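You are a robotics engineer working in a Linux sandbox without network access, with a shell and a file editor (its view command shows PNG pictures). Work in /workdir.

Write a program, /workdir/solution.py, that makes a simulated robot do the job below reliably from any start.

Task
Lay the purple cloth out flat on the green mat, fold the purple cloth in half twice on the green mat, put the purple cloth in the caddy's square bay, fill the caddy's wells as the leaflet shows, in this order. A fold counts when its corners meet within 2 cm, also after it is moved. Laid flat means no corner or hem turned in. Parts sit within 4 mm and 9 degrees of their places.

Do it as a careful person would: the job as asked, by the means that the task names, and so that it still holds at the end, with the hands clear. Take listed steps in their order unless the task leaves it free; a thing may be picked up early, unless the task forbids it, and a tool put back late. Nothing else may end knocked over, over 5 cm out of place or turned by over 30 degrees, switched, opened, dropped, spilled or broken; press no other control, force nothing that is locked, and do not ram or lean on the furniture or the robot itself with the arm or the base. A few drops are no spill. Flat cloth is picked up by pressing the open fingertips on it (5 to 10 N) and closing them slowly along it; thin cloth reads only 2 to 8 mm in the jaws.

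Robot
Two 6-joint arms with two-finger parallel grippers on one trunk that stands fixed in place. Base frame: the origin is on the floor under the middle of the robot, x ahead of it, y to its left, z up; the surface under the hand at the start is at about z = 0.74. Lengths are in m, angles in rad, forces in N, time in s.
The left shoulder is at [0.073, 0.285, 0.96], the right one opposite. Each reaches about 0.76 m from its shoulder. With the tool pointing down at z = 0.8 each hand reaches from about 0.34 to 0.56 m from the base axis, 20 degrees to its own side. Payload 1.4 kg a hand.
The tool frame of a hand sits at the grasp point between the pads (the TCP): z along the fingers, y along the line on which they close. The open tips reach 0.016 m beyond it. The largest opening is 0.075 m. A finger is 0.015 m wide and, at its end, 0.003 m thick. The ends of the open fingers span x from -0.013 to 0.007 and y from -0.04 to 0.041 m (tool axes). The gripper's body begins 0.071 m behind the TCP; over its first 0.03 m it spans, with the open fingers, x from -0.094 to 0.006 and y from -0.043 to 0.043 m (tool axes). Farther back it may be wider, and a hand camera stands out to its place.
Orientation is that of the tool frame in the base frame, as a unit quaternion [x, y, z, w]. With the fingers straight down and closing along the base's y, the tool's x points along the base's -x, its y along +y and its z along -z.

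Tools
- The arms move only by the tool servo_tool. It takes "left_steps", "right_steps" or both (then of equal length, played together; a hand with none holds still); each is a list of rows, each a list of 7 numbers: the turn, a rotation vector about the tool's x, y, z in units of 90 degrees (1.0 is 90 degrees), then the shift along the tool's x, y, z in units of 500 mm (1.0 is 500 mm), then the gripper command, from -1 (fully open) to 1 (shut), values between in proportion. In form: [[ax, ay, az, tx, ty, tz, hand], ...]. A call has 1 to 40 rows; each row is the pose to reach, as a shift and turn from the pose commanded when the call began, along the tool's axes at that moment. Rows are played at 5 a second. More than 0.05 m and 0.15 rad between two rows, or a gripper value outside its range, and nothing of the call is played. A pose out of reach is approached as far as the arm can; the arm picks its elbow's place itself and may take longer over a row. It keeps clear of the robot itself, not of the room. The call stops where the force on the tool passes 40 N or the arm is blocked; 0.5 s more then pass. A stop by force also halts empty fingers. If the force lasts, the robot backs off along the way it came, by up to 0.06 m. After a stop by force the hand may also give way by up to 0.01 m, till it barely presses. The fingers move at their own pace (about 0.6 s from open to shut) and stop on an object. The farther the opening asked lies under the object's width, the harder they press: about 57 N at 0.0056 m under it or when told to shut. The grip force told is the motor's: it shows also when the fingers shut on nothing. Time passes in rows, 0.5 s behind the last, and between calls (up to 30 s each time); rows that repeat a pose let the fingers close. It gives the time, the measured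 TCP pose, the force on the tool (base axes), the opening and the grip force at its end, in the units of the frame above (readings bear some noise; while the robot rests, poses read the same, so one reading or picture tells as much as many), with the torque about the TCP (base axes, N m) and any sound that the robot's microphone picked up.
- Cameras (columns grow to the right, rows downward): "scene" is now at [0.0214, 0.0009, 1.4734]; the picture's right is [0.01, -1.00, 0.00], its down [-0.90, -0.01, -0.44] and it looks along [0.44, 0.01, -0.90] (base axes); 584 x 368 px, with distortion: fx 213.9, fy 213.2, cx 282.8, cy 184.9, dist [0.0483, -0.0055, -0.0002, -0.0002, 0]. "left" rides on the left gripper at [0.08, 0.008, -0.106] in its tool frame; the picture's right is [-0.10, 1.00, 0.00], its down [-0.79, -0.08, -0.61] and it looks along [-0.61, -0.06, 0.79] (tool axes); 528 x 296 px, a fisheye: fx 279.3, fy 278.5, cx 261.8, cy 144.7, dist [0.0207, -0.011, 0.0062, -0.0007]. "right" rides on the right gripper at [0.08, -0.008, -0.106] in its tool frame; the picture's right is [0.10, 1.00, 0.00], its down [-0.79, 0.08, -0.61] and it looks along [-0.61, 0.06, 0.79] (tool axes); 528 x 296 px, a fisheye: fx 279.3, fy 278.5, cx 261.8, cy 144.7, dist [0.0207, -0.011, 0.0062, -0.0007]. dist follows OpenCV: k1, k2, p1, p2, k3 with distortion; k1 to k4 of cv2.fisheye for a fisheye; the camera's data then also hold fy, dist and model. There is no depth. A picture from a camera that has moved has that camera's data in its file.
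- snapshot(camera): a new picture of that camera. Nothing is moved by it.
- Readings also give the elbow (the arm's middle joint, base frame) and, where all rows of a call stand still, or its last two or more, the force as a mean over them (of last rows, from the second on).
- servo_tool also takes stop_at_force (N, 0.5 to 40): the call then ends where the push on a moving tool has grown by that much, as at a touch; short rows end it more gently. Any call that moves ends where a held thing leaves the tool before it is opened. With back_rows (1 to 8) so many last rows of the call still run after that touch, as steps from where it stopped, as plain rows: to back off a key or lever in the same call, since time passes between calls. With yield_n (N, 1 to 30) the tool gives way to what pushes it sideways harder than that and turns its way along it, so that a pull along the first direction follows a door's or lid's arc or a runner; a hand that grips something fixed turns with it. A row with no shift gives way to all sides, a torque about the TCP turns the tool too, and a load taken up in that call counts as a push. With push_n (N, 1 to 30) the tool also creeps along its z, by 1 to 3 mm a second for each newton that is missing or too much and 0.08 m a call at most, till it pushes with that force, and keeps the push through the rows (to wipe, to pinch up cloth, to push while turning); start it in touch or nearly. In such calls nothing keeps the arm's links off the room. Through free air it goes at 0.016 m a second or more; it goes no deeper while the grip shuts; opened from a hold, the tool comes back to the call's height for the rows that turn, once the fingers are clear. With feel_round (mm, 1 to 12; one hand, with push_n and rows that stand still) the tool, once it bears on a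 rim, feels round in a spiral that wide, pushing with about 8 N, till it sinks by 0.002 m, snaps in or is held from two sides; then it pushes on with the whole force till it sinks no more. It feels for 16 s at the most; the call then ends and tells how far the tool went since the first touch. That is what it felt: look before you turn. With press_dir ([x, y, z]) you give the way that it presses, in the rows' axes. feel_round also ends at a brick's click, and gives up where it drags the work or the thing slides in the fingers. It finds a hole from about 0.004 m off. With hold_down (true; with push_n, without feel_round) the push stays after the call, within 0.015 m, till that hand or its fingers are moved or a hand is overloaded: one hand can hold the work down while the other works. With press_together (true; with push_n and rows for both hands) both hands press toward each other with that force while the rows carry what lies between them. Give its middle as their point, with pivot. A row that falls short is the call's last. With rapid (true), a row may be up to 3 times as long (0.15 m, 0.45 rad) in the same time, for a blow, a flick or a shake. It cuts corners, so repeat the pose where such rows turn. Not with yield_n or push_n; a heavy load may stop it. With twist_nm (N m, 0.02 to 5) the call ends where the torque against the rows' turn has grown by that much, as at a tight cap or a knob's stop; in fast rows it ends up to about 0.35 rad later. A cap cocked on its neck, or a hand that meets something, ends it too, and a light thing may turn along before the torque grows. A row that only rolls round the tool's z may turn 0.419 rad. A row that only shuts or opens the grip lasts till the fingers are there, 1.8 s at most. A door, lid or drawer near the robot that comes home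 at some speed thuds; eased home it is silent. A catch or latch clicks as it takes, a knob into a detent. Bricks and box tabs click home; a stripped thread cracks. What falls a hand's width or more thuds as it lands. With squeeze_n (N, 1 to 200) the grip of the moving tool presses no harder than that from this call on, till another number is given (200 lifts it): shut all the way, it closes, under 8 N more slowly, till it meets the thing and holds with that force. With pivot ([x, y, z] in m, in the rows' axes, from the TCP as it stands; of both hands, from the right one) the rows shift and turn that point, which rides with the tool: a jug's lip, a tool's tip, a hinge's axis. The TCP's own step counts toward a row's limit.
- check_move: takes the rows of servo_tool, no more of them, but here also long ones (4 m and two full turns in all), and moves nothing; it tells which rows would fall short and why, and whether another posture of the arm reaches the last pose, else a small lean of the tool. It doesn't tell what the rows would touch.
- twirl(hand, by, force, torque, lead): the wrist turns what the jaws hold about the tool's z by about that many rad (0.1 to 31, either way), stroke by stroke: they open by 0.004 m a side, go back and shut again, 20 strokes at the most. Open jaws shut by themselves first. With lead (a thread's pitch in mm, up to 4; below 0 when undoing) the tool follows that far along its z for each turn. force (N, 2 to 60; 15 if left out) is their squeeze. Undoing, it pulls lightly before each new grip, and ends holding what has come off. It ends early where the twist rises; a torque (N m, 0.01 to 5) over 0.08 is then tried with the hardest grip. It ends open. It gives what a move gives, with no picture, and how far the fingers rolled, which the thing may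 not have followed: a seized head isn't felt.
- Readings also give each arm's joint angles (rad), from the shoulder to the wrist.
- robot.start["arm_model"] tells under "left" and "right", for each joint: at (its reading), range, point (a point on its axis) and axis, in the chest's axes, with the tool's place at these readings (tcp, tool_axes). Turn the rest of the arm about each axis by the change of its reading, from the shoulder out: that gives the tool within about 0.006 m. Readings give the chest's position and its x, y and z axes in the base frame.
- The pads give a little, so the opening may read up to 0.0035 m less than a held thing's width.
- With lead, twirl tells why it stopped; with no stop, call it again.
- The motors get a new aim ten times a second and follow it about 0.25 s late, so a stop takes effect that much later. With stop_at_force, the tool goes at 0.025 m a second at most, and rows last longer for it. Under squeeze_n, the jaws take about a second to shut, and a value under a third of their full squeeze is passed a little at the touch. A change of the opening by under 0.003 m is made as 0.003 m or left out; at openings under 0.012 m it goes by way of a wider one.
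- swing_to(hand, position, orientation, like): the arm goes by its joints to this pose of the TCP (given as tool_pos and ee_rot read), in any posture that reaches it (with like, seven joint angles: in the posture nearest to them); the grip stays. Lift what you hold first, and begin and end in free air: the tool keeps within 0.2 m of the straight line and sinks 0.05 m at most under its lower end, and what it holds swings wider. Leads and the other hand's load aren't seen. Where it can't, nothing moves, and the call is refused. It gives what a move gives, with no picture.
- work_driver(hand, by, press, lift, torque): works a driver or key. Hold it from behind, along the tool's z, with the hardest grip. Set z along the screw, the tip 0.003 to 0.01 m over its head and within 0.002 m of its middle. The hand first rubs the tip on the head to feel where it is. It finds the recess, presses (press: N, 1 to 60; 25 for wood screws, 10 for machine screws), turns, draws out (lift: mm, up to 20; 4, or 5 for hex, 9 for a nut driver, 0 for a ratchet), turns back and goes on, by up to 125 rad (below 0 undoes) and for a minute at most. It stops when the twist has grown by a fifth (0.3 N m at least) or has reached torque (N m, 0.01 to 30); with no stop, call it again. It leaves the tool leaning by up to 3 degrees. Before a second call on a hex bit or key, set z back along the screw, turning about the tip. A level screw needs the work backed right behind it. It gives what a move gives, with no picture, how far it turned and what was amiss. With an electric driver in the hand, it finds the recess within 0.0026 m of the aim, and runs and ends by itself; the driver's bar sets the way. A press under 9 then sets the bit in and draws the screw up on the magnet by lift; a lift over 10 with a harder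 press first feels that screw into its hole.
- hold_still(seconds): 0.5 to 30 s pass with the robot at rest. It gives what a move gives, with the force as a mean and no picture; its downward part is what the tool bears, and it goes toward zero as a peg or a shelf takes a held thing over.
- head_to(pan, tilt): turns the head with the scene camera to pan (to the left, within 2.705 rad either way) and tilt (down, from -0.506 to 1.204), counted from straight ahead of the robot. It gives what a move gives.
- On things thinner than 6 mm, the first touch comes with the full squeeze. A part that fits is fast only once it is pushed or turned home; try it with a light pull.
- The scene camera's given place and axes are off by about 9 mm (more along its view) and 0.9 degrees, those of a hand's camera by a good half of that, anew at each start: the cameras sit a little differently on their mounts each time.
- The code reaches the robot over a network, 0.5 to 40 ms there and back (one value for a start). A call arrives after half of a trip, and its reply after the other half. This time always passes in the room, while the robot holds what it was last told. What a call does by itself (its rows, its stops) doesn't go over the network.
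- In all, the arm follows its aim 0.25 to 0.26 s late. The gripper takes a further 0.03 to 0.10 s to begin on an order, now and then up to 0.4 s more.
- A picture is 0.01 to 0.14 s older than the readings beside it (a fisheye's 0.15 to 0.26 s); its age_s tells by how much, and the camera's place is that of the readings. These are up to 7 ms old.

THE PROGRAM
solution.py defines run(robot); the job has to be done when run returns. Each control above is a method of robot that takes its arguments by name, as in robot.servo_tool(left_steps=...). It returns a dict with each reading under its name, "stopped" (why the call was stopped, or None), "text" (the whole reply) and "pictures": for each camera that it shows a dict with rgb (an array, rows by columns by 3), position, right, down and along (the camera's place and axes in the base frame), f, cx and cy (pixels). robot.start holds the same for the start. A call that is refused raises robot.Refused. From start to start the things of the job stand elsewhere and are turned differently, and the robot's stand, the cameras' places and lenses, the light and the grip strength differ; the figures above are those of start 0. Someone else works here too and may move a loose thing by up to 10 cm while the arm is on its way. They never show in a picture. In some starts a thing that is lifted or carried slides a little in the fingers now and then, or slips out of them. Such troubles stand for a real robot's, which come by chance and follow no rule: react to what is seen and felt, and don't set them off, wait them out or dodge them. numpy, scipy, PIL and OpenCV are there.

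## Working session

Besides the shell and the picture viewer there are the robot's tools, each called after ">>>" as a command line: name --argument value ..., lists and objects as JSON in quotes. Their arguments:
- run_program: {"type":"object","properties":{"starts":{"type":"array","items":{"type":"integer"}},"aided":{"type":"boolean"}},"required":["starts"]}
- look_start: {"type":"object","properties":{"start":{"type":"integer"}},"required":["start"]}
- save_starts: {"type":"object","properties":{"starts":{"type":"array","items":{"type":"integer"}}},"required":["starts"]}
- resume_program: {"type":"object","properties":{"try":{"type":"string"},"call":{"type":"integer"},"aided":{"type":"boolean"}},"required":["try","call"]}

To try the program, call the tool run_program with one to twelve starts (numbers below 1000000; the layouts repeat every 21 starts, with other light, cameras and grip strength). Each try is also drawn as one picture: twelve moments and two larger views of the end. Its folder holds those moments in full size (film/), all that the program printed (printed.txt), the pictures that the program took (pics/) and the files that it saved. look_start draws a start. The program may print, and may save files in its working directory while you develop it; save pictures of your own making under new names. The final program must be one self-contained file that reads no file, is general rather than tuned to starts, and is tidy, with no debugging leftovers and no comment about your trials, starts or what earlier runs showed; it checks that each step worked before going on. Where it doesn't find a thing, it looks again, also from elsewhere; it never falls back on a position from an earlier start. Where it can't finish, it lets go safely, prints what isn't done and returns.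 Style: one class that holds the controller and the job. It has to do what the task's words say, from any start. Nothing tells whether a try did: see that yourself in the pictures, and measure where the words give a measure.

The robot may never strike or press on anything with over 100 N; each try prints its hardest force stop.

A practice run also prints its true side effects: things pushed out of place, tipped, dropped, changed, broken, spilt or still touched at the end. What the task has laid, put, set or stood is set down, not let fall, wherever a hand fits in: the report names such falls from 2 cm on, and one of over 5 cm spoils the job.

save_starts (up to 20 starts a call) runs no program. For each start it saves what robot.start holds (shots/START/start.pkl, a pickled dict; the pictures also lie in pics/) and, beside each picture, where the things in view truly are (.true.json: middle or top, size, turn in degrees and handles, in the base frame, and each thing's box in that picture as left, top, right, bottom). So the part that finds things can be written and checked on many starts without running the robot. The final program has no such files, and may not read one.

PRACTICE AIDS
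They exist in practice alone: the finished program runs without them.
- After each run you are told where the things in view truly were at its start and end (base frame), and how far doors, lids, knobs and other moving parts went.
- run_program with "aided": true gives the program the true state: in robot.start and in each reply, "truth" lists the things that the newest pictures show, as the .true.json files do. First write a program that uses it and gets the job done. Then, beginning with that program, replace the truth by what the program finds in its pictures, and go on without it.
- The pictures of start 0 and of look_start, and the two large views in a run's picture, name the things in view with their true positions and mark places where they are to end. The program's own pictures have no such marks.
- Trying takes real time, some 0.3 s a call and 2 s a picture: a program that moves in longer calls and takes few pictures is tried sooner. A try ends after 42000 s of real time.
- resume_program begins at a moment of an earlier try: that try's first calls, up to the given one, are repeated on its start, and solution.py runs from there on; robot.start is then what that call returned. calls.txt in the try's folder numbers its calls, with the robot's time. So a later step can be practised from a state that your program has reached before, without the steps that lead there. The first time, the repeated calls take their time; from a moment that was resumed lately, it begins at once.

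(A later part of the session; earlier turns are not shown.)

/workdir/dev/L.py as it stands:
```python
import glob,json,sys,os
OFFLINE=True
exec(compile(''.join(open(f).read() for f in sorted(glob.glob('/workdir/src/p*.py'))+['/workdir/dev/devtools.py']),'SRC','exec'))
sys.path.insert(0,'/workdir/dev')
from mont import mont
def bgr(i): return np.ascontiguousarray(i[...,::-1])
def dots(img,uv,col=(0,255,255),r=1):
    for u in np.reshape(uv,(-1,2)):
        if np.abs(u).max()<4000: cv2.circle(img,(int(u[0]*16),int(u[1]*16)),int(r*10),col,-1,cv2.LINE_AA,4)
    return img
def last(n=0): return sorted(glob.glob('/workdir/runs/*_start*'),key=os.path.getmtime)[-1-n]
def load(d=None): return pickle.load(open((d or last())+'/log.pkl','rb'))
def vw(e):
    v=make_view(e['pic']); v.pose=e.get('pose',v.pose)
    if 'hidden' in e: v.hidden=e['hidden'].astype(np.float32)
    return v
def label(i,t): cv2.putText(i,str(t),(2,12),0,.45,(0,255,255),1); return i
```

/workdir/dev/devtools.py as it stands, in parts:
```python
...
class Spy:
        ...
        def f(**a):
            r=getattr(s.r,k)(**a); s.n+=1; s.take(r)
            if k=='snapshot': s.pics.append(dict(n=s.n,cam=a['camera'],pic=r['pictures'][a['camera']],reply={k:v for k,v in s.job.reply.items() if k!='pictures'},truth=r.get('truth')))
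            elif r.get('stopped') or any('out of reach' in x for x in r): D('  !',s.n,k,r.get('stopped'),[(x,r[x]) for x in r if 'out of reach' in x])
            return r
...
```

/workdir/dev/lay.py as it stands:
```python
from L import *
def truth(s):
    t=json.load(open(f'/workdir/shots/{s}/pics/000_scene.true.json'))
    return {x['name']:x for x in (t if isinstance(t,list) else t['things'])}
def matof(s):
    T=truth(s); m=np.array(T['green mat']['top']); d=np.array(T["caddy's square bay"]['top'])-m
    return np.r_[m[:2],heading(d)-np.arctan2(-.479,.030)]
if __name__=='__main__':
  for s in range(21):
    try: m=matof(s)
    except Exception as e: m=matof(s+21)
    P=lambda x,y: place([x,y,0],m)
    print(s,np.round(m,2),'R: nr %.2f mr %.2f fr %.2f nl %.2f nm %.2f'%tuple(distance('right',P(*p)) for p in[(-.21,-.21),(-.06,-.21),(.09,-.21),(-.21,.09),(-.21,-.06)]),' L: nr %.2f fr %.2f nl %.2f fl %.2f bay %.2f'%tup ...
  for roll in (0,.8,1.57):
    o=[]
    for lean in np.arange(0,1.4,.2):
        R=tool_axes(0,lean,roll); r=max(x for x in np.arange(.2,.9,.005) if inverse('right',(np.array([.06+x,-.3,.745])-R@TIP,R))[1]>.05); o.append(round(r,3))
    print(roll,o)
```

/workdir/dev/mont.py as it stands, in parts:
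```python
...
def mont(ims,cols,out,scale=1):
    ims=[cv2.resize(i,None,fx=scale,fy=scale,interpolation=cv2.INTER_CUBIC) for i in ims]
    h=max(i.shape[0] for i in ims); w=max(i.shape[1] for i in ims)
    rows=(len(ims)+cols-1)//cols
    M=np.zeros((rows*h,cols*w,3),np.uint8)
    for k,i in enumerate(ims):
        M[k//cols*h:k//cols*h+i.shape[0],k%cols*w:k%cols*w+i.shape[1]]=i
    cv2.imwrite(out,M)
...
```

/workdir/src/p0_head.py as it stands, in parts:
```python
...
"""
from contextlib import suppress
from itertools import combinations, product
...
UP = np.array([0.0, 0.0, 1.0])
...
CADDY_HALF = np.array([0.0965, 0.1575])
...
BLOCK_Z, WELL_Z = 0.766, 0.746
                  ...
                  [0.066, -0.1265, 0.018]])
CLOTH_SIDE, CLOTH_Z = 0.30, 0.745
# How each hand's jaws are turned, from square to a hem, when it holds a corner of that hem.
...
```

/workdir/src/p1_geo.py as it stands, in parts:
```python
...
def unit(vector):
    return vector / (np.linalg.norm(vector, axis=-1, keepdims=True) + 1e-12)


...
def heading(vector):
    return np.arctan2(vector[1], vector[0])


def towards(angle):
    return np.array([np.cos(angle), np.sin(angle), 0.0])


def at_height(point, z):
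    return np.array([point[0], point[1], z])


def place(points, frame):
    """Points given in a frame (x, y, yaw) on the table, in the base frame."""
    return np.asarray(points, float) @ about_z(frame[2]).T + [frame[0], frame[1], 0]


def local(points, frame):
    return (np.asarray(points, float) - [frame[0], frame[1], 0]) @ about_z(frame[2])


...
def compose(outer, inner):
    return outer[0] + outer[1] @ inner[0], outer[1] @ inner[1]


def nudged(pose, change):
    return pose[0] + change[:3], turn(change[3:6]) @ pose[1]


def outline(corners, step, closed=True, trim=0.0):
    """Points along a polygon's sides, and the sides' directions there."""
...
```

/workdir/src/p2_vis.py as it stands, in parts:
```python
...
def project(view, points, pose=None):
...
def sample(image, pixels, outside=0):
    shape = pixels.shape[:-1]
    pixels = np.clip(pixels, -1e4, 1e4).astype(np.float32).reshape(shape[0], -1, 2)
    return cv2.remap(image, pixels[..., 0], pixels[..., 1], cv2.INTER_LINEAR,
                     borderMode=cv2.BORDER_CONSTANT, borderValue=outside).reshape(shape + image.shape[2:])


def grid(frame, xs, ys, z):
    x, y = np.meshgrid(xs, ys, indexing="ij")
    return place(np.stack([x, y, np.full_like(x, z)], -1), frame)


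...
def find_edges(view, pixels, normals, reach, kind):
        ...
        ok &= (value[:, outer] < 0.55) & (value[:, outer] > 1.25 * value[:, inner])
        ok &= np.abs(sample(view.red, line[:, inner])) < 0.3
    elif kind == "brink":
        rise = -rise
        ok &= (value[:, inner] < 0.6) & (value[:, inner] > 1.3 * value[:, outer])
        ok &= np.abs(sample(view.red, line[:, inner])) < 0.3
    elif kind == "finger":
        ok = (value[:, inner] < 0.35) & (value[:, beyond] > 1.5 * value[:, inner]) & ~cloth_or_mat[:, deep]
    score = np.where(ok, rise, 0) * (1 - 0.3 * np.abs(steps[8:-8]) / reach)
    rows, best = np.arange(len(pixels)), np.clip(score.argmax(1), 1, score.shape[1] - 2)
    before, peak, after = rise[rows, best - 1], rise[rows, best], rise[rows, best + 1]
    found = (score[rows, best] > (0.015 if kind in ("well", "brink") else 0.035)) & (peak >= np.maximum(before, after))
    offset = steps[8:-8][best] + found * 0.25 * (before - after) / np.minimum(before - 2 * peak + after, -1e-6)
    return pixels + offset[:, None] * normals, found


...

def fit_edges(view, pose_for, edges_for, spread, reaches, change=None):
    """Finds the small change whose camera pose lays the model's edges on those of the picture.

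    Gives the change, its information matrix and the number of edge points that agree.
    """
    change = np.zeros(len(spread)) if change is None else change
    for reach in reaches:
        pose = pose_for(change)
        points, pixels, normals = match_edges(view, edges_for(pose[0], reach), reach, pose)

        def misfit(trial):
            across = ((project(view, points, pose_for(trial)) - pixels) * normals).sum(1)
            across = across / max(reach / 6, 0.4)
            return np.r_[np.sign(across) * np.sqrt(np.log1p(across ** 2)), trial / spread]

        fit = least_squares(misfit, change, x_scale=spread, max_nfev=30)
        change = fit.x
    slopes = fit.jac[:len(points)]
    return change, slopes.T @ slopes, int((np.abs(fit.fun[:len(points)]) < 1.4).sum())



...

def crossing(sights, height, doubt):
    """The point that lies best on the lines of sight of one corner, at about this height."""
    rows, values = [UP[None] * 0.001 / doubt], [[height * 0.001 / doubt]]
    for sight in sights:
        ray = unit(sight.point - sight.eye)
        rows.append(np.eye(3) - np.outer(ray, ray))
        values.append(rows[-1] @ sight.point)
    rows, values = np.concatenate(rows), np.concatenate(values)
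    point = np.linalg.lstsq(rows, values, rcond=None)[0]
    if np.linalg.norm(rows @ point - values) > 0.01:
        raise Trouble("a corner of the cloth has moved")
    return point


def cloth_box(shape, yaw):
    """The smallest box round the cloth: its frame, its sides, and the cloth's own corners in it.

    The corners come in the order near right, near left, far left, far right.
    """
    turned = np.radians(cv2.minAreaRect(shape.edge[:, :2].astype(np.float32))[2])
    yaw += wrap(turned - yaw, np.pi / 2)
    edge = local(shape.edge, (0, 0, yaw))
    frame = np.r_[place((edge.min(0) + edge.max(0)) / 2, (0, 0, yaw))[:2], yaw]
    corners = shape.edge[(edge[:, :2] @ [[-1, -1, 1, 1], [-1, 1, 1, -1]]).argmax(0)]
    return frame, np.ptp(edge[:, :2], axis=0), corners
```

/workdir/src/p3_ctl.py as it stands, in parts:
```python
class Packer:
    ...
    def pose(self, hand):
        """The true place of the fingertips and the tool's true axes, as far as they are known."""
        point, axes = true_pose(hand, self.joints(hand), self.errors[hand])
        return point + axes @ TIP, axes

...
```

View /workdir/view/a.png

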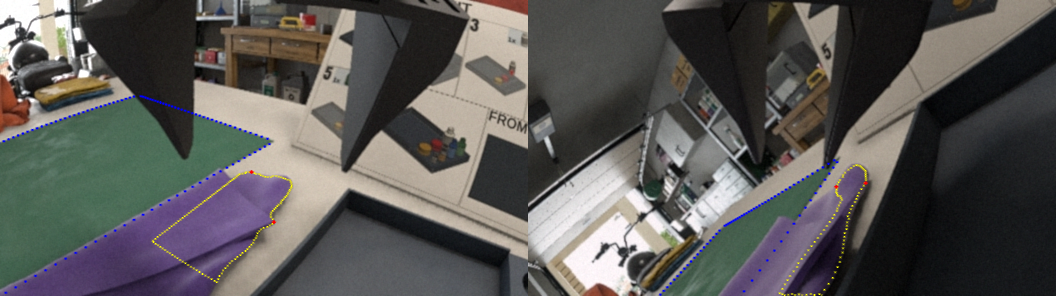

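```bash
cd /workdir/dev; cat > t4.py <<'E'
from lay import *
N=['wax tin','chrome paste tin','alloy polish bottle','touch-up paint bottle','spoke brush','visor spray bottle','saddle soap bottle']
if __name__=='__main__':
  rows=[[],[],[]]
  V=[]
  for d in sorted(glob.glob('/workdir/runs/023_*')):
    s=int(d.split('start')[1]); tm=matof(s)
    for e in load(d):
        if e.get('tag'): V.append((s,e,vw(e),{n:place(local(truth(s)[n]['centre'],tm),e['mat']) for n in N}))
  for n in N:
    c=[]
    for s,e,v,P in V:
        u=project(v,P[n]); r=P[n]-v.pose[0]; dist=np.linalg.norm(r); sl=np.arccos(-r[2]/dist)
        if e['cam']=='scene' and s==3: sc=(v,P[n])
        if e['cam']=='right' and 45<u[0]<483 and 40<u[1]<256 and v.hidden[int(u[1])-35:int(u[1])+35,int(u[0])-30:int(u[0])+30].max()==0 and dist<.36: c.append((sl,v,P[n]))
    c.sort(key=lambda x:-x[0])
    for k,(v,p) in enumerate([c[0][1:],c[-1][1:],sc]):
        r=unit(p-v.pose[0]); a=unit(np.cross(r,UP)); b=np.cross(r,a); t=np.linspace(-.06,.06,180)
        G=p+t[None,:,None]*a+t[:,None,None]*b
        rows[k].append(label(np.clip(bgr(sample(v.rgb,project(v,G)))*1.3,0,255).astype(np.uint8),'%.0f'%np.degrees(np.arccos(-r[2]))))
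  mont(sum(rows,[]),7,'/workdir/view/a.png',1)
E
python3 t4.py
```

```text
(no output)
```

View /workdir/view/a.png

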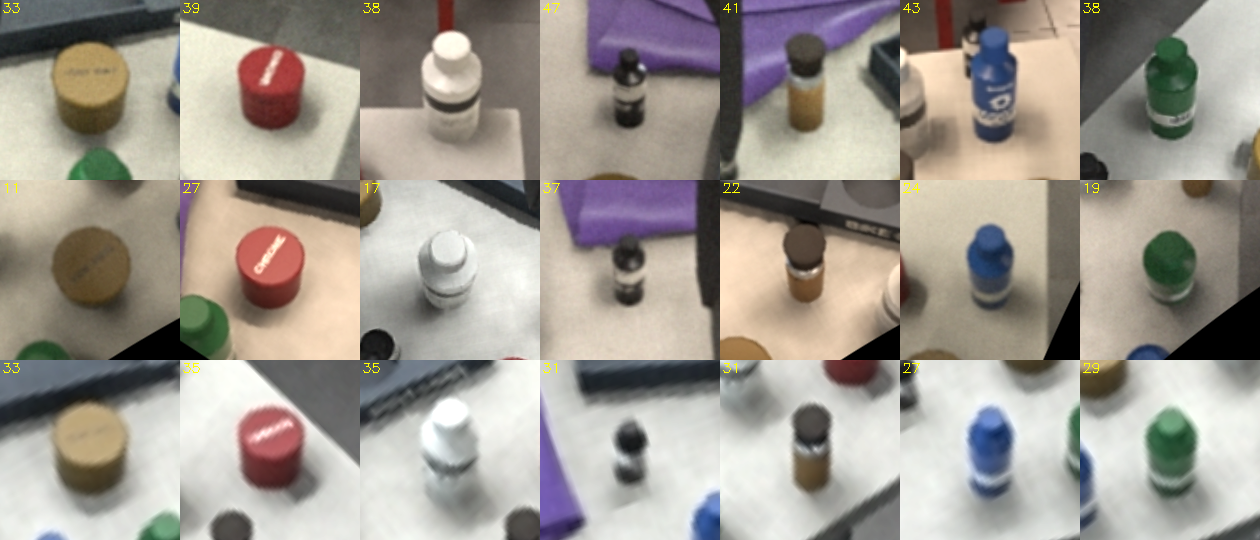

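```bash
cd /workdir/dev; cat > t5.py <<'E'
from t4 import *
SZ=[(.025,.04),(.022,.04),(.019,.085),(.011,.06),(.013,.075),(.015,.09),(.017,.08)]
def views(pat='023_*'):
  V=[]
  for d in sorted(glob.glob('/workdir/runs/'+pat)):
    s=int(d.split('start')[1]); tm=matof(s)
    for e in load(d):
        if e.get('tag'): V.append((s,e,vw(e),[at_height(place(local(truth(s)[n]['centre'],tm),e['mat']),.74) for n in N]))
  return V
if __name__=='__main__':
  V=views(); ims=[]
  for k,n in enumerate(N):
    C=[];best=[]
    for s,e,v,P in V:
        p=P[k]; u=project(v,p+.03*UP); r=p-v.pose[0]; f=unit(at_height(-r,0))
        if e['cam']=='scene':
            G=np.array([p+f*SZ[k][0]*(z<.75)+min(z,1)*SZ[k][1]*UP for z in (.1,.2,.3,.4,.5,.6,.7,1)]); uv=project(v,G)
            C.append(np.c_[sample(v.red,uv),sample(v.blue,uv),sample(v.value,uv)])
        elif 45<u[0]<483 and 40<u[1]<256 and v.hidden[int(u[1])-35:int(u[1])+35,int(u[0])-30:int(u[0])+30].max()==0 and np.linalg.norm(r)<.45: best.append((-r[2]/np.linalg.norm(r),len(best),v,p))
    C=np.array(C); print(n); print(np.round(np.median(C,0).T,2).tolist(),'sd',np.round(C.std(0).mean(0),2))
    _,_,v,p=min(best); r=unit(p+.04*UP-v.pose[0]); a=unit(np.cross(r,UP)); G=p+np.arange(-.03,.03,1/3000)[None,:,None]*a+np.arange(.11,-.03,-1/3000)[:,None,None]*UP
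    im=np.clip(bgr(sample(v.rgb,project(v,G)))*1.3,0,255).astype(np.uint8)
    for z in range(0,11): im[330-z*30,85:95]=(0,255,255)
    ims.append(label(im,'%.0f'%np.degrees(np.arccos(-r[2]))))
  mont(ims,7,'/workdir/view/a.png',1)
E
python3 t5.py
```

```text
wax tin
[[0.05000000074505806, 0.09000000357627869, 0.11999999731779099, 0.14000000059604645, 0.15000000596046448, 0.15000000596046448, 0.15000000596046448, 0.15000000596046448], [-0.11999999731779099, -0.20999999344348907, -0.2800000011920929, -0.3400000035762787, -0.3799999952316284, -0.38999998569488525, -0.41999998688697815, -0.28999999165534973], [0.44999998807907104, 0.33000001311302185, 0.27000001072883606, 0.25, 0.25, 0.25, 0.25, 0.5799999833106995]] sd [0.12 0.06 0.05]
chrome paste tin
[[0.15000000596046448, 0.27000001072883606, 0.46000000834465027, 0.5699999928474426, 0.6299999952316284, 0.6600000262260437, 0.699999988079071, 0.3100000023841858], [-0.009999999776482582, -0.019999999552965164, -0.029999999329447746, -0.019999999552965164, 0.0, 0.009999999776482582, 0.019999999552965164, 0.029999999329447746], [0.47999998927116394, 0.33000001311302185, 0.23999999463558197, 0.20999999344348907, 0.20999999344348907, 0.20999999344348907, 0.2199999988079071, 0.8199999928474426]] sd [0.08 0.04 0.04]
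alloy polish bottle
[[-0.0, -0.009999999776482582, -0.009999999776482582, -0.009999999776482582, -0.009999999776482582, -0.019999999552965164, -0.019999999552965164, -0.009999999776482582], [-0.029999999329447746, -0.019999999552965164, -0.019999999552965164, -0.019999999552965164, -0.03999999910593033, -0.019999999552965164, -0.0, 0.019999999552965164], [0.5400000214576721, 0.550000011920929, 0.5799999833106995, 0.5799999833106995, 0.41999998688697815, 0.4699999988079071, 0.6700000166893005, 1.2200000286102295]] sd [0.01 0.02 0.07]
touch-up paint bottle
[[0.009999999776482582, 0.019999999552965164, 0.009999999776482582, 0.0, -0.009999999776482582, -0.009999999776482582, -0.009999999776482582, 0.009999999776482582], [-0.019999999552965164, -0.05000000074505806, -0.019999999552965164, -0.009999999776482582, 0.0, 0.009999999776482582, -0.0, 0.019999999552965164], [0.36000001430511475, 0.23999999463558197, 0.25999999046325684, 0.3400000035762787, 0.4099999964237213, 0.5, 0.3799999952316284, 0.4000000059604645]] sd [0.01 0.02 0.06]
spoke brush
[[0.11999999731779099, 0.17000000178813934, 0.1899999976158142, 0.18000000715255737, 0.17000000178813934, 0.11999999731779099, 0.05000000074505806, 0.05000000074505806], [-0.18000000715255737, -0.30000001192092896, -0.3199999928474426, -0.3199999928474426, -0.28999999165534973, -0.18000000715255737, -0.05000000074505806, -0.029999999329447746], [0.36000001430511475, 0.30000001192092896, 0.3100000023841858, 0.3199999928474426, 0.3400000035762787, 0.3799999952316284, 0.4699999988079071, 0.3199999928474426]] sd [0.02 0.02 0.04]
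visor spray bottle
[[-0.10999999940395355, -0.11999999731779099, -0.07000000029802322, -0.09000000357627869, -0.17000000178813934, -0.23000000417232513, -0.28999999165534973, -0.25999999046325684], [0.20000000298023224, 0.20000000298023224, 0.10000000149011612, 0.14000000059604645, 0.28999999165534973, 0.3799999952316284, 0.44999998807907104, 0.41999998688697815], [0.30000001192092896, 0.30000001192092896, 0.550000011920929, 0.5400000214576721, 0.3799999952316284, 0.3799999952316284, 0.36000001430511475, 0.550000011920929]] sd [0.04 0.06 0.05]
saddle soap bottle
[[-0.15000000596046448, -0.1599999964237213, -0.09000000357627869, -0.14000000059604645, -0.25999999046325684, -0.3199999928474426, -0.41999998688697815, -0.36000001430511475], [-0.12999999523162842, -0.15000000596046448, -0.07000000029802322, -0.09000000357627869, -0.17000000178813934, -0.23000000417232513, -0.2800000011920929, -0.23000000417232513], [0.3199999928474426, 0.3199999928474426, 0.5, 0.46000000834465027, 0.3499999940395355, 0.3100000023841858, 0.30000001192092896, 0.5400000214576721]] sd [0.05 0.04 0.05]
```

View /workdir/view/a.png

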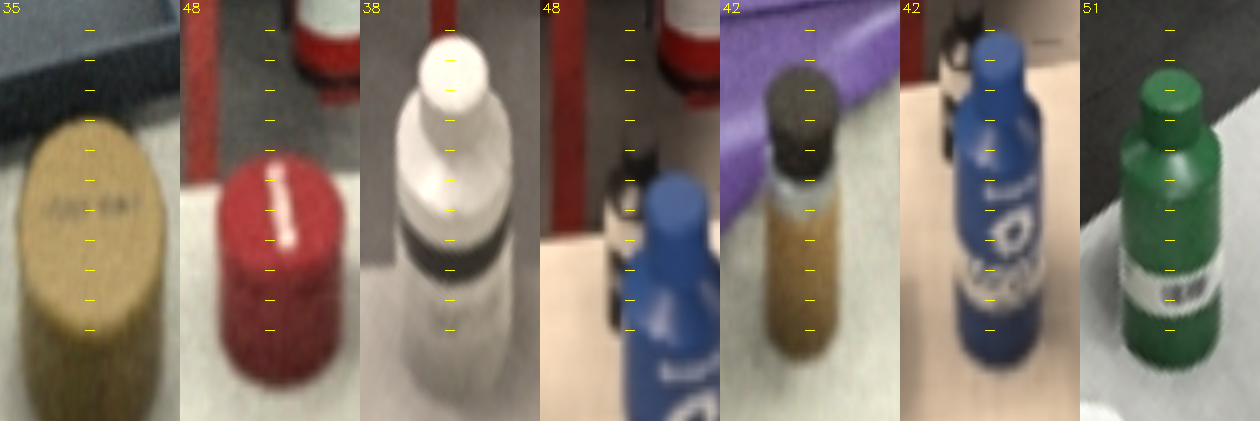

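```bash
cd /workdir; python3 - <<'E'
s=open('/workdir/src/p0_head.py').read()
s=s.replace("from contextlib","from collections import namedtuple\nfrom contextlib")
s=s.replace("CLOTH_SIDE, CLOTH_Z",'''# The parts in the leaflet's order. `neck` is the cap's share of the width; `looks` gives, for shares
# of the height, the logarithms of red and blue over green and the brightness beside the table's.
Part = namedtuple("Part", "name well radius height neck looks")
PARTS = (
    Part("chrome paste tin", 1, 0.022, 0.040, 1, ((0.4, 0.7, 0, 0.22), (0.7, 0.8, 0, 0.22), (1, 0.75, 0.03, 0.5))),
    Part("wax tin", 0, 0.025, 0.040, 1, ((0.4, 0.17, -0.4, 0.28), (0.7, 0.17, -0.45, 0.28), (1, 0.17, -0.35, 0.62))),
    Part("alloy polish bottle", 2, 0.019, 0.085, 0.58, ((0.15, 0, -0.02, 0.6), (0.35, 0, -0.02, 0.65),
                                                        (0.54, 0, -0.02, 0.36), (0.76, 0, 0, 1.0), (1, 0, 0, 1.3))),
    Part("spoke brush", 4, 0.013, 0.075, 1, ((0.2, 0.22, -0.36, 0.33), (0.45, 0.22, -0.36, 0.36),
                                             (0.88, 0.04, -0.03, 0.2), (1, 0.06, -0.04, 0.34))),
    Part("touch-up paint bottle", 3, 0.011, 0.060, 0.58, ((0.2, 0, -0.03, 0.22), (0.56, 0, 0, 0.5),
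                                                          (0.8, 0, 0, 0.24), (1, 0, 0, 0.33))),
    Part("saddle soap bottle", 6, 0.017, 0.080, 0.58, ((0.14, -0.25, -0.2, 0.3), (0.6, -0.4, -0.28, 0.3),
                                                       (0.76, -0.45, -0.3, 0.36), (1, -0.4, -0.26, 0.52))),
    Part("visor spray bottle", 5, 0.015, 0.090, 0.58, ((0.14, -0.18, 0.3, 0.3), (0.6, -0.26, 0.42, 0.38),
                                                       (0.76, -0.35, 0.5, 0.4), (1, -0.3, 0.46, 0.54))))
CLOTH_SIDE, CLOTH_Z''',1)
open('/workdir/src/p0_head.py','w').write(s)
s=open('/workdir/src/p2_vis.py').read()
i=s.index('def crossing'); k=s.index('def cloth_box'); s=s[:i]+s[k:]
s=s.replace('''    score = np.where(ok, rise, 0)''','''    elif kind == "part":
        colour = np.sqrt(sample(view.colour, line))
        rise = np.linalg.norm(colour[:, 10:-6] - colour[:, 6:-10], axis=2)
    score = np.where(ok, rise, 0)''')
s=s.replace('''(0.015 if kind in ("well", "brink") else 0.035)''','''(0.015 if kind in ("well", "brink", "part") else 0.035)''')
s+='''

def caddy_guess(view, mat):
    """The frame at which a slate-blue patch of the caddy's size stands out best from the table."""
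    step, best = 0.004, (0.45, None)
    slate = ((view.value < 0.6) & (view.blue - view.red > 0.04) & (view.blue < 0.3) & (view.red > -0.25)).astype(np.float32)
    slate -= view.value > 0.65
    inner = tuple(int(size) | 1 for size in 2 * CADDY_HALF[::-1] / step)
    outer = inner[0] + 10, inner[1] + 10
    for yaw in mat[2] + np.arange(-0.6, 0.61, 0.03):
        points = grid((*place([0, -0.45, 0], mat)[:2], yaw), np.arange(-0.32, 0.32, step), np.arange(-0.45, 0.45, step), BLOCK_Z)
        patch = sample(slate, project(view, points))
        inside, whole = (cv2.boxFilter(patch, -1, size, normalize=False, borderType=cv2.BORDER_CONSTANT) for size in (inner, outer))
        score = inside / np.prod(inner) - (whole - inside) / (np.prod(outer) - np.prod(inner))
        if score.max() > best[0]:
            best = score.max(), np.r_[points.reshape(-1, 3)[score.argmax(), :2], yaw]
    return best[1]


def part_radius(part, share):
    return part.radius * np.interp(share, [0.72, 0.82], [1, part.neck])


def part_misfit(view, part, feet):
    """For each of these places of its foot, how badly the part's colours fit the picture (0 to 1)."""
    front = unit((view.pose[0] - feet) * [1, 1, 0])
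    spots, expected = [], []
    for share, *colour in part.looks:
        radius = part_radius(part, share) * (0.55 if share == 1 else 1)
        for angle in (-2.1, 0, 2.1, 1.05, -1.05) if share == 1 else (-0.55, 0, 0.55):
            spots.append([radius * np.cos(angle), radius * np.sin(angle), share * part.height])
            expected.append(colour)
    around = [[0, side * (part_radius(part, share) + 0.008), share * part.height] for side in (1, -1) for share in (0.1, 0.5, 1)]
    around += [[part.radius + 0.01, 0, 0], [-part_radius(part, 1) - 0.009, 0, part.height]]
    spots, expected = np.array(spots + around), np.array(expected)
    pixels = project(view, feet + spots[:, None, :1] * front + spots[:, None, 1:2] * np.cross(UP, front) + spots[:, None, 2:] * UP)
    red, blue, value, hidden = np.moveaxis(sample(np.dstack([view.red, view.blue, view.value, 1 - view.hidden]), pixels), -1, 0)
    count, tolerance = len(expected), 0.05 + 0.33 * np.hypot(expected[:, :1], expected[:, 1:2])
    table = np.maximum(np.percentile(value[count:], 70, axis=0), 0.5)
    shade = np.log(np.maximum(value, 0.02) / table)
    inside = (((red[:count] - expected[:, :1]) ** 2 + (blue[:count] - expected[:, 1:2]) ** 2) / tolerance ** 2
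              + (shade[:count] - np.log(expected[:, 2:])) ** 2 * expected[:, 2:] / 0.2 ** 2)
    outside = (red[count:] ** 2 + blue[count:] ** 2) / 0.12 ** 2 + (shade[count:] / 0.35) ** 2
    misfit = np.r_[inside, outside]
    return np.where(hidden < 0.5, 0.5, misfit / (misfit + 3)).mean(0)


def part_guess(view, part, feet, others=()):
    """The best of these places for the part's foot that the other parts leave free, or None."""
    feet = feet.reshape(-1, 3)
    for other, foot in others:
        feet = feet[np.linalg.norm(feet - foot, axis=1) > other.radius + part.radius - 0.004]
    misfit = np.concatenate([part_misfit(view, part, chunk) for chunk in np.array_split(feet, 1 + len(feet) // 8000)])
    return feet[misfit.argmin()], misfit.min()


def part_edges(part, eye):
    """The outline of a part that stands at the origin, as seen from `eye`."""
    front, edges = heading(eye), []
    for share, reach in ((0, 1.4), (1, np.pi)):
        radius = part_radius(part, share)
        spokes = np.array([towards(front + angle) for angle in np.linspace(-reach, reach, int(reach * radius / 0.0013))])
        edges.append(("part", share * part.height * UP + radius * spokes, np.cross(UP, spokes)))
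    shares = np.arange(0.002, part.height, 0.002) / part.height
    shares = shares[(part.neck == 1) | (shares < 0.71) | (shares > 0.88)]
    for side in (1, -1):
        spoke = towards(front + side * np.arccos(min(part.radius / np.hypot(*eye[:2]), 1)))
        points = np.outer(part_radius(part, shares), spoke) + np.outer(shares * part.height, UP)
        edges.append(("part", points, np.tile(UP, (len(points), 1))))
    return edges


def fit_part(view, part, pose, spread, reach=0.005):
    """Moves the part's pose (foot and axes) onto its outline. Also gives the share of the outline that fits."""
    def camera_for(change):
        foot, axes = compose(pose, nudged((np.zeros(3), np.eye(3)), change))
        return axes.T @ (view.pose[0] - foot), axes.T @ view.pose[1]

    pixels = reach * view.focal[0] / np.linalg.norm(view.pose[0] - pose[0])
    change, _, count = fit_edges(view, camera_for, lambda eye, reach: part_edges(part, eye), np.array(spread),
                                 np.geomspace(max(pixels, 3), 2.5, 4).round(1))
    camera = camera_for(change)
    points = np.concatenate([edge[1] for edge in part_edges(part, camera[0])])
    visible = (sample(view.hidden, project(view, points, camera), 1) == 0).sum()
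    return compose(pose, nudged((np.zeros(3), np.eye(3)), change)), count / max(visible, 20)
'''
open('/workdir/src/p2_vis.py','w').write(s)
E
cd dev; cat > t6.py <<'E'
from t5 import *
V=views(); ix={n:i for i,n in enumerate(N)}
for s,e,v,P in V:
    m=e['mat']; t=time.time(); out=[]
    if e['cam']=='scene':
        if e['n']>20: continue
        G=grid(m,np.arange(-.32,.15,.004),np.arange(-.8,.2,.004),.74)
        for p in PARTS:
            F=G.reshape(-1,3); c=part_misfit(v,p,F); near=np.linalg.norm(F-P[ix[p.name]],axis=1)<.025
            out.append('%.2f/%.2f(%d)'%(c[near].min(),c[~near].min(),1e3*np.linalg.norm(F[near][c[near].argmin()]-P[ix[p.name]])))
        g=caddy_guess(v,m); print(s,'scene',*out,'caddy',np.round(local(at_height(g,0),m)[:2]*1e3),round(g[2]-m[2],2),'%.1fs'%(time.time()-t))
    elif e['tag']=='v2':
        for p in PARTS:
            T=P[ix[p.name]]
            if sample(v.hidden,project(v,np.array([T,T+p.height*UP])),1).max()>0: out.append('-'); continue
            st=np.arange(-.12,.12,.002); F=grid((*T[:2],0),st,st,.74).reshape(-1,3); c=part_misfit(v,p,F); near=np.linalg.norm(F-T,axis=1)<.025
            g=F[near][c[near].argmin()]; (f,_),sh=fit_part(v,p,(g,np.eye(3)),[.004,.004,.0005,.002,.002,.001])
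            out.append('%.2f/%.2f(%d|%.1f,%.1f|%.2f)'%(c[near].min(),c[~near].min(),1e3*np.linalg.norm(g-T),*(1e3*(f-T)[:2]),sh))
        print(s,'  hand',*out,'%.1fs'%(time.time()-t))
E
python3 t6.py
```

```text
0 scene 0.10/0.39(6) 0.14/0.39(5) 0.15/0.20(9) 0.13/0.41(2) 0.24/0.32(3) 0.22/0.38(1) 0.13/0.34(2) caddy [  24. -536.] 0.0 0.5s
0   hand - 0.16/0.33(3|-1.3,-0.6|0.47) 0.24/0.20(0|1.3,0.0|0.39) - - 0.18/0.35(2|1.5,0.4|0.55) 0.17/0.35(1|0.7,-2.2|0.26) 0.2s
11 scene 0.19/0.41(4) 0.04/0.39(3) 0.15/0.22(3) 0.19/0.42(0) 0.37/0.33(8) 0.19/0.37(0) 0.20/0.39(4) caddy [  26. -533.] -0.03 0.4s
11   hand 0.20/0.39(0|2.0,0.8|0.49) 0.15/0.36(3|1.1,-1.1|0.54) - 0.13/0.39(4|2.1,-1.2|0.47) 0.37/0.33(1|1.3,-1.8|0.62) 0.31/0.41(2|-0.3,0.9|0.44) 0.18/0.40(1|1.7,-2.9|0.50) 0.3s
17 scene 0.24/0.43(1) 0.25/0.39(0) 0.17/0.24(1) 0.15/0.37(2) 0.20/0.29(1) 0.24/0.37(3) 0.21/0.42(3) caddy [  24. -540.] 0.0 0.4s
17   hand - 0.09/0.32(4|0.9,2.0|0.53) 0.20/0.16(0|0.5,1.5|0.47) 0.14/0.40(2|-0.0,1.4|0.47) 0.31/0.30(8|-5.3,4.0|0.26) 0.23/0.32(2|-0.4,2.0|0.32) 0.30/0.44(4|-0.5,0.6|0.37) 0.3s
19 scene 0.11/0.42(2) 0.16/0.35(3) 0.17/0.22(3) 0.13/0.35(2) 0.17/0.34(2) 0.16/0.40(2) 0.14/0.38(2) caddy [  26. -533.] -0.03 0.4s
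19   hand 0.10/0.36(3|-1.1,-1.4|0.27) 0.18/0.37(4|1.1,0.1|0.48) 0.20/0.20(24|-3.6,-25.0|0.11) 0.15/0.40(0|-0.6,-0.1|0.30) 0.24/0.37(1|-0.7,0.5|0.37) 0.23/0.38(1|1.7,-0.8|0.20) 0.16/0.37(2|2.0,-0.5|0.34) 0.4s
3 scene 0.15/0.42(3) 0.20/0.34(1) 0.16/0.20(3) 0.11/0.41(3) 0.19/0.27(2) 0.15/0.37(2) 0.14/0.37(3) caddy [  25. -537.] -0.03 0.4s
3   hand - 0.20/0.40(2|0.6,0.7|0.40) 0.16/0.22(1|1.4,0.5|0.41) - - 0.31/0.40(6|1.4,2.3|0.45) 0.16/0.36(2|0.7,1.5|0.42) 0.2s
6 scene 0.17/0.41(5) 0.05/0.36(4) 0.33/0.24(8) 0.10/0.33(2) 0.16/0.34(2) 0.12/0.34(2) 0.16/0.37(2) caddy [  26. -533.] -0.03 0.4s
6   hand - 0.24/0.37(2|-0.5,-0.0|0.59) 0.26/0.23(9|-8.8,0.7|0.16) - - 0.22/0.44(2|-0.0,-1.1|0.27) 0.19/0.41(2|-0.2,-1.2|0.33) 0.2s
```

```bash
cd /workdir/dev; cat > t7.py <<'E'
from t5 import *
V=views(); ix={n:i for i,n in enumerate(N)}; ims=[]
for p in (PARTS[2],PARTS[4]):
  row=[]
  for s,e,v,P in sorted(V,key=lambda x:x[1]['cam']!='scene'):
    T=P[ix[p.name]]
    if e['cam']=='scene' and e['n']>20 or sample(v.hidden,project(v,np.array([T,T+p.height*UP])),1).max()>0: continue
    q=T+p.height/2*UP; r=unit(q-v.pose[0]); a=unit(np.cross(r,UP)); b=np.cross(r,a); t=np.linspace(-.05,.05,100)
    G=q+t[None,10:-10,None]*a+t[:,None,None]*b
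    row.append(label(np.clip(bgr(sample(v.rgb,project(v,G)))*1.2,0,255).astype(np.uint8),s))
  ims+=(row+[row[0]*0]*28)[:28]
mont(ims,14,'/workdir/view/a.png',1)
E
python3 t7.py
```

```text
(no output)
```

View /workdir/view/a.png

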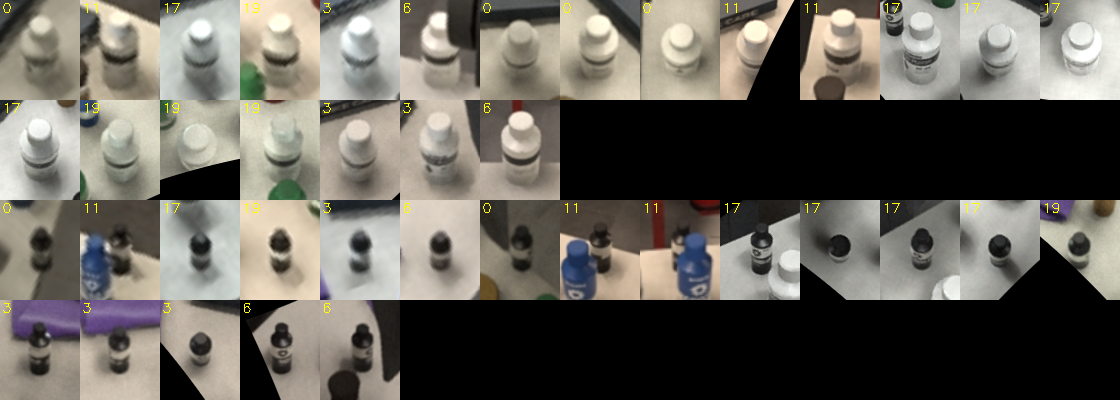

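```bash
cd /workdir; python3 - <<'E'
s=open('/workdir/src/p2_vis.py').read()
i=s.index('def part_misfit'); k=s.index('def part_guess')
s=s[:i]+'''def part_misfit(view, part, feet):
    """For each of these places of its foot, how badly the part's colours and outline fit the picture (0 to 1)."""
    front = unit((view.pose[0] - feet) * [1, 1, 0])
    image = np.dstack([view.red, view.blue, np.log(view.value + 0.02), 1 - view.hidden])

    def seen(spots):
        share, radius, angle = np.array(spots, float).T[..., None, None]
        points = feet + radius * (np.cos(angle) * front + np.sin(angle) * np.cross(UP, front)) + share * part.height * UP
        return sample(image, project(view, points))

    colours = seen([(share, part_radius(part, share) * (0.55 if share == 1 else 1), angle * (2.6 if share == 1 else 1))
                    for share, *_ in part.looks for angle in (-0.9, -0.3, 0.3, 0.9)])
    expected = np.repeat(part.looks, 4, 0)[:, None, 1:]
    tolerance = 0.05 + 0.33 * np.hypot(expected[..., 0], expected[..., 1])
    shade = colours[..., 2] - np.log(expected[..., 2])
    shade -= np.clip(np.median(shade, 0), -0.7, 0.1)
    extreme = (expected[..., 2] == expected[..., 2].max()) * 1.0 - (expected[..., 2] == expected[..., 2].min())
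    misfit = (((colours[..., :2] - expected[..., :2]) ** 2).sum(2) / tolerance ** 2
              + (shade / np.where(shade * extreme > 0, 0.6, 0.2)) ** 2)
    inside = np.where(colours[..., 3] < 0.5, 0.45, misfit / (misfit + 3)).mean(0)
    rim = [(share, side * np.pi / 2) for share in (0.1, 0.3, 0.55, 0.7) for side in (1, -1)]
    rim += [(0, angle) for angle in (-0.8, 0, 0.8)] + [(1, angle) for angle in (-2.4, -1.6, 1.6, 2.4, np.pi)]
    inner, outer = (seen([(share, part_radius(part, share) + step, angle) for share, angle in rim]) for step in (-0.0035, 0.003))
    contrast = ((inner - outer)[..., :3] ** 2).sum(2) / 0.12 ** 2
    return 0.6 * inside + 0.4 * np.where(inner[..., 3] * outer[..., 3] < 0.5, 0.4, 1 / (1 + contrast)).mean(0)


'''+s[k:]
s=s.replace("across = across / max(reach / 6, 0.4)","across = across / max(reach / 6, blur)").replace("reaches, change=None):","reaches, blur=0.4):").replace("change = np.zeros(len(spread)) if change is None else change","change = np.zeros(len(spread))")
s=s.replace("2.5, 4).round(1))","3, 3).round(), 0.8)")
open('/workdir/src/p2_vis.py','w').write(s)
E
cd dev; cat > t6.py <<'E'
from t5 import *
V=views(sys.argv[1] if len(sys.argv)>1 else '023_*'); ix={n:i for i,n in enumerate(N)}
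for s in sorted({x[0] for x in V}):
    W=[x for x in V if x[0]==s and not(x[1]['cam']=='scene' and x[1]['n']>20)]; m=W[0][1]['mat']; P=W[0][3]; t=time.time()
    F=grid(m,np.arange(-.32,.15,.004),np.arange(-.8,-.2,.004),.74).reshape(-1,3); o1=[];o2=[]
    for p in PARTS:
        C=np.array([part_misfit(v,p,F) for _,e,v,_ in W if e['tag'] in('scene','v2','v3','v4')]); T=P[ix[p.name]]; near=np.linalg.norm(F-T,axis=1)<.02
        for o,c in ((o1,C[0]),(o2,C.mean(0))): o.append('%.2f/%.2f(%d)'%(c[near].min(),c[~near].min(),1e3*np.linalg.norm(F[near][c[near].argmin()]-T)))
    print(s,'scene',*o1); print('  multi',*o2,'%.1f'%(time.time()-t))
E
python3 t6.py
```

```text
0 scene 0.19/0.48(2) 0.21/0.49(5) 0.26/0.37(2) 0.24/0.50(2) 0.25/0.40(3) 0.23/0.39(1) 0.20/0.43(2)
  multi 0.29/0.49(1) 0.35/0.48(2) 0.31/0.42(2) 0.33/0.46(2) 0.34/0.42(3) 0.31/0.44(1) 0.25/0.46(2) 2.1
3 scene 0.21/0.50(1) 0.20/0.51(1) 0.32/0.40(1) 0.23/0.49(3) 0.25/0.29(2) 0.25/0.49(2) 0.23/0.47(3)
  multi 0.34/0.48(2) 0.24/0.45(1) 0.35/0.43(1) 0.30/0.48(3) 0.28/0.45(1) 0.34/0.47(1) 0.25/0.46(1) 2.1
6 scene 0.27/0.45(3) 0.16/0.51(1) 0.24/0.39(1) 0.19/0.43(3) 0.27/0.32(1) 0.20/0.35(2) 0.17/0.36(3)
  multi 0.36/0.48(8) 0.30/0.49(2) 0.29/0.43(3) 0.26/0.46(2) 0.34/0.43(2) 0.28/0.44(1) 0.25/0.45(3) 2.1
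11 scene 0.23/0.46(1) 0.15/0.49(1) 0.19/0.34(3) 0.23/0.45(5) 0.28/0.37(1) 0.23/0.41(0) 0.18/0.43(1)
  multi 0.28/0.46(1) 0.30/0.49(3) 0.32/0.40(0) 0.21/0.45(0) 0.37/0.44(5) 0.31/0.44(0) 0.25/0.48(3) 2.1
17 scene 0.30/0.53(1) 0.30/0.49(0) 0.31/0.39(1) 0.20/0.40(2) 0.29/0.33(4) 0.31/0.45(12) 0.23/0.46(0)
  multi 0.34/0.49(1) 0.26/0.49(0) 0.36/0.44(1) 0.24/0.47(2) 0.32/0.43(1) 0.30/0.46(1) 0.34/0.46(0) 2.1
19 scene 0.20/0.49(1) 0.18/0.50(0) 0.28/0.37(1) 0.24/0.45(2) 0.23/0.35(2) 0.23/0.39(2) 0.19/0.38(1)
  multi 0.27/0.46(2) 0.21/0.49(0) 0.39/0.43(1) 0.26/0.46(1) 0.33/0.45(2) 0.33/0.46(2) 0.20/0.47(2) 2.1
```

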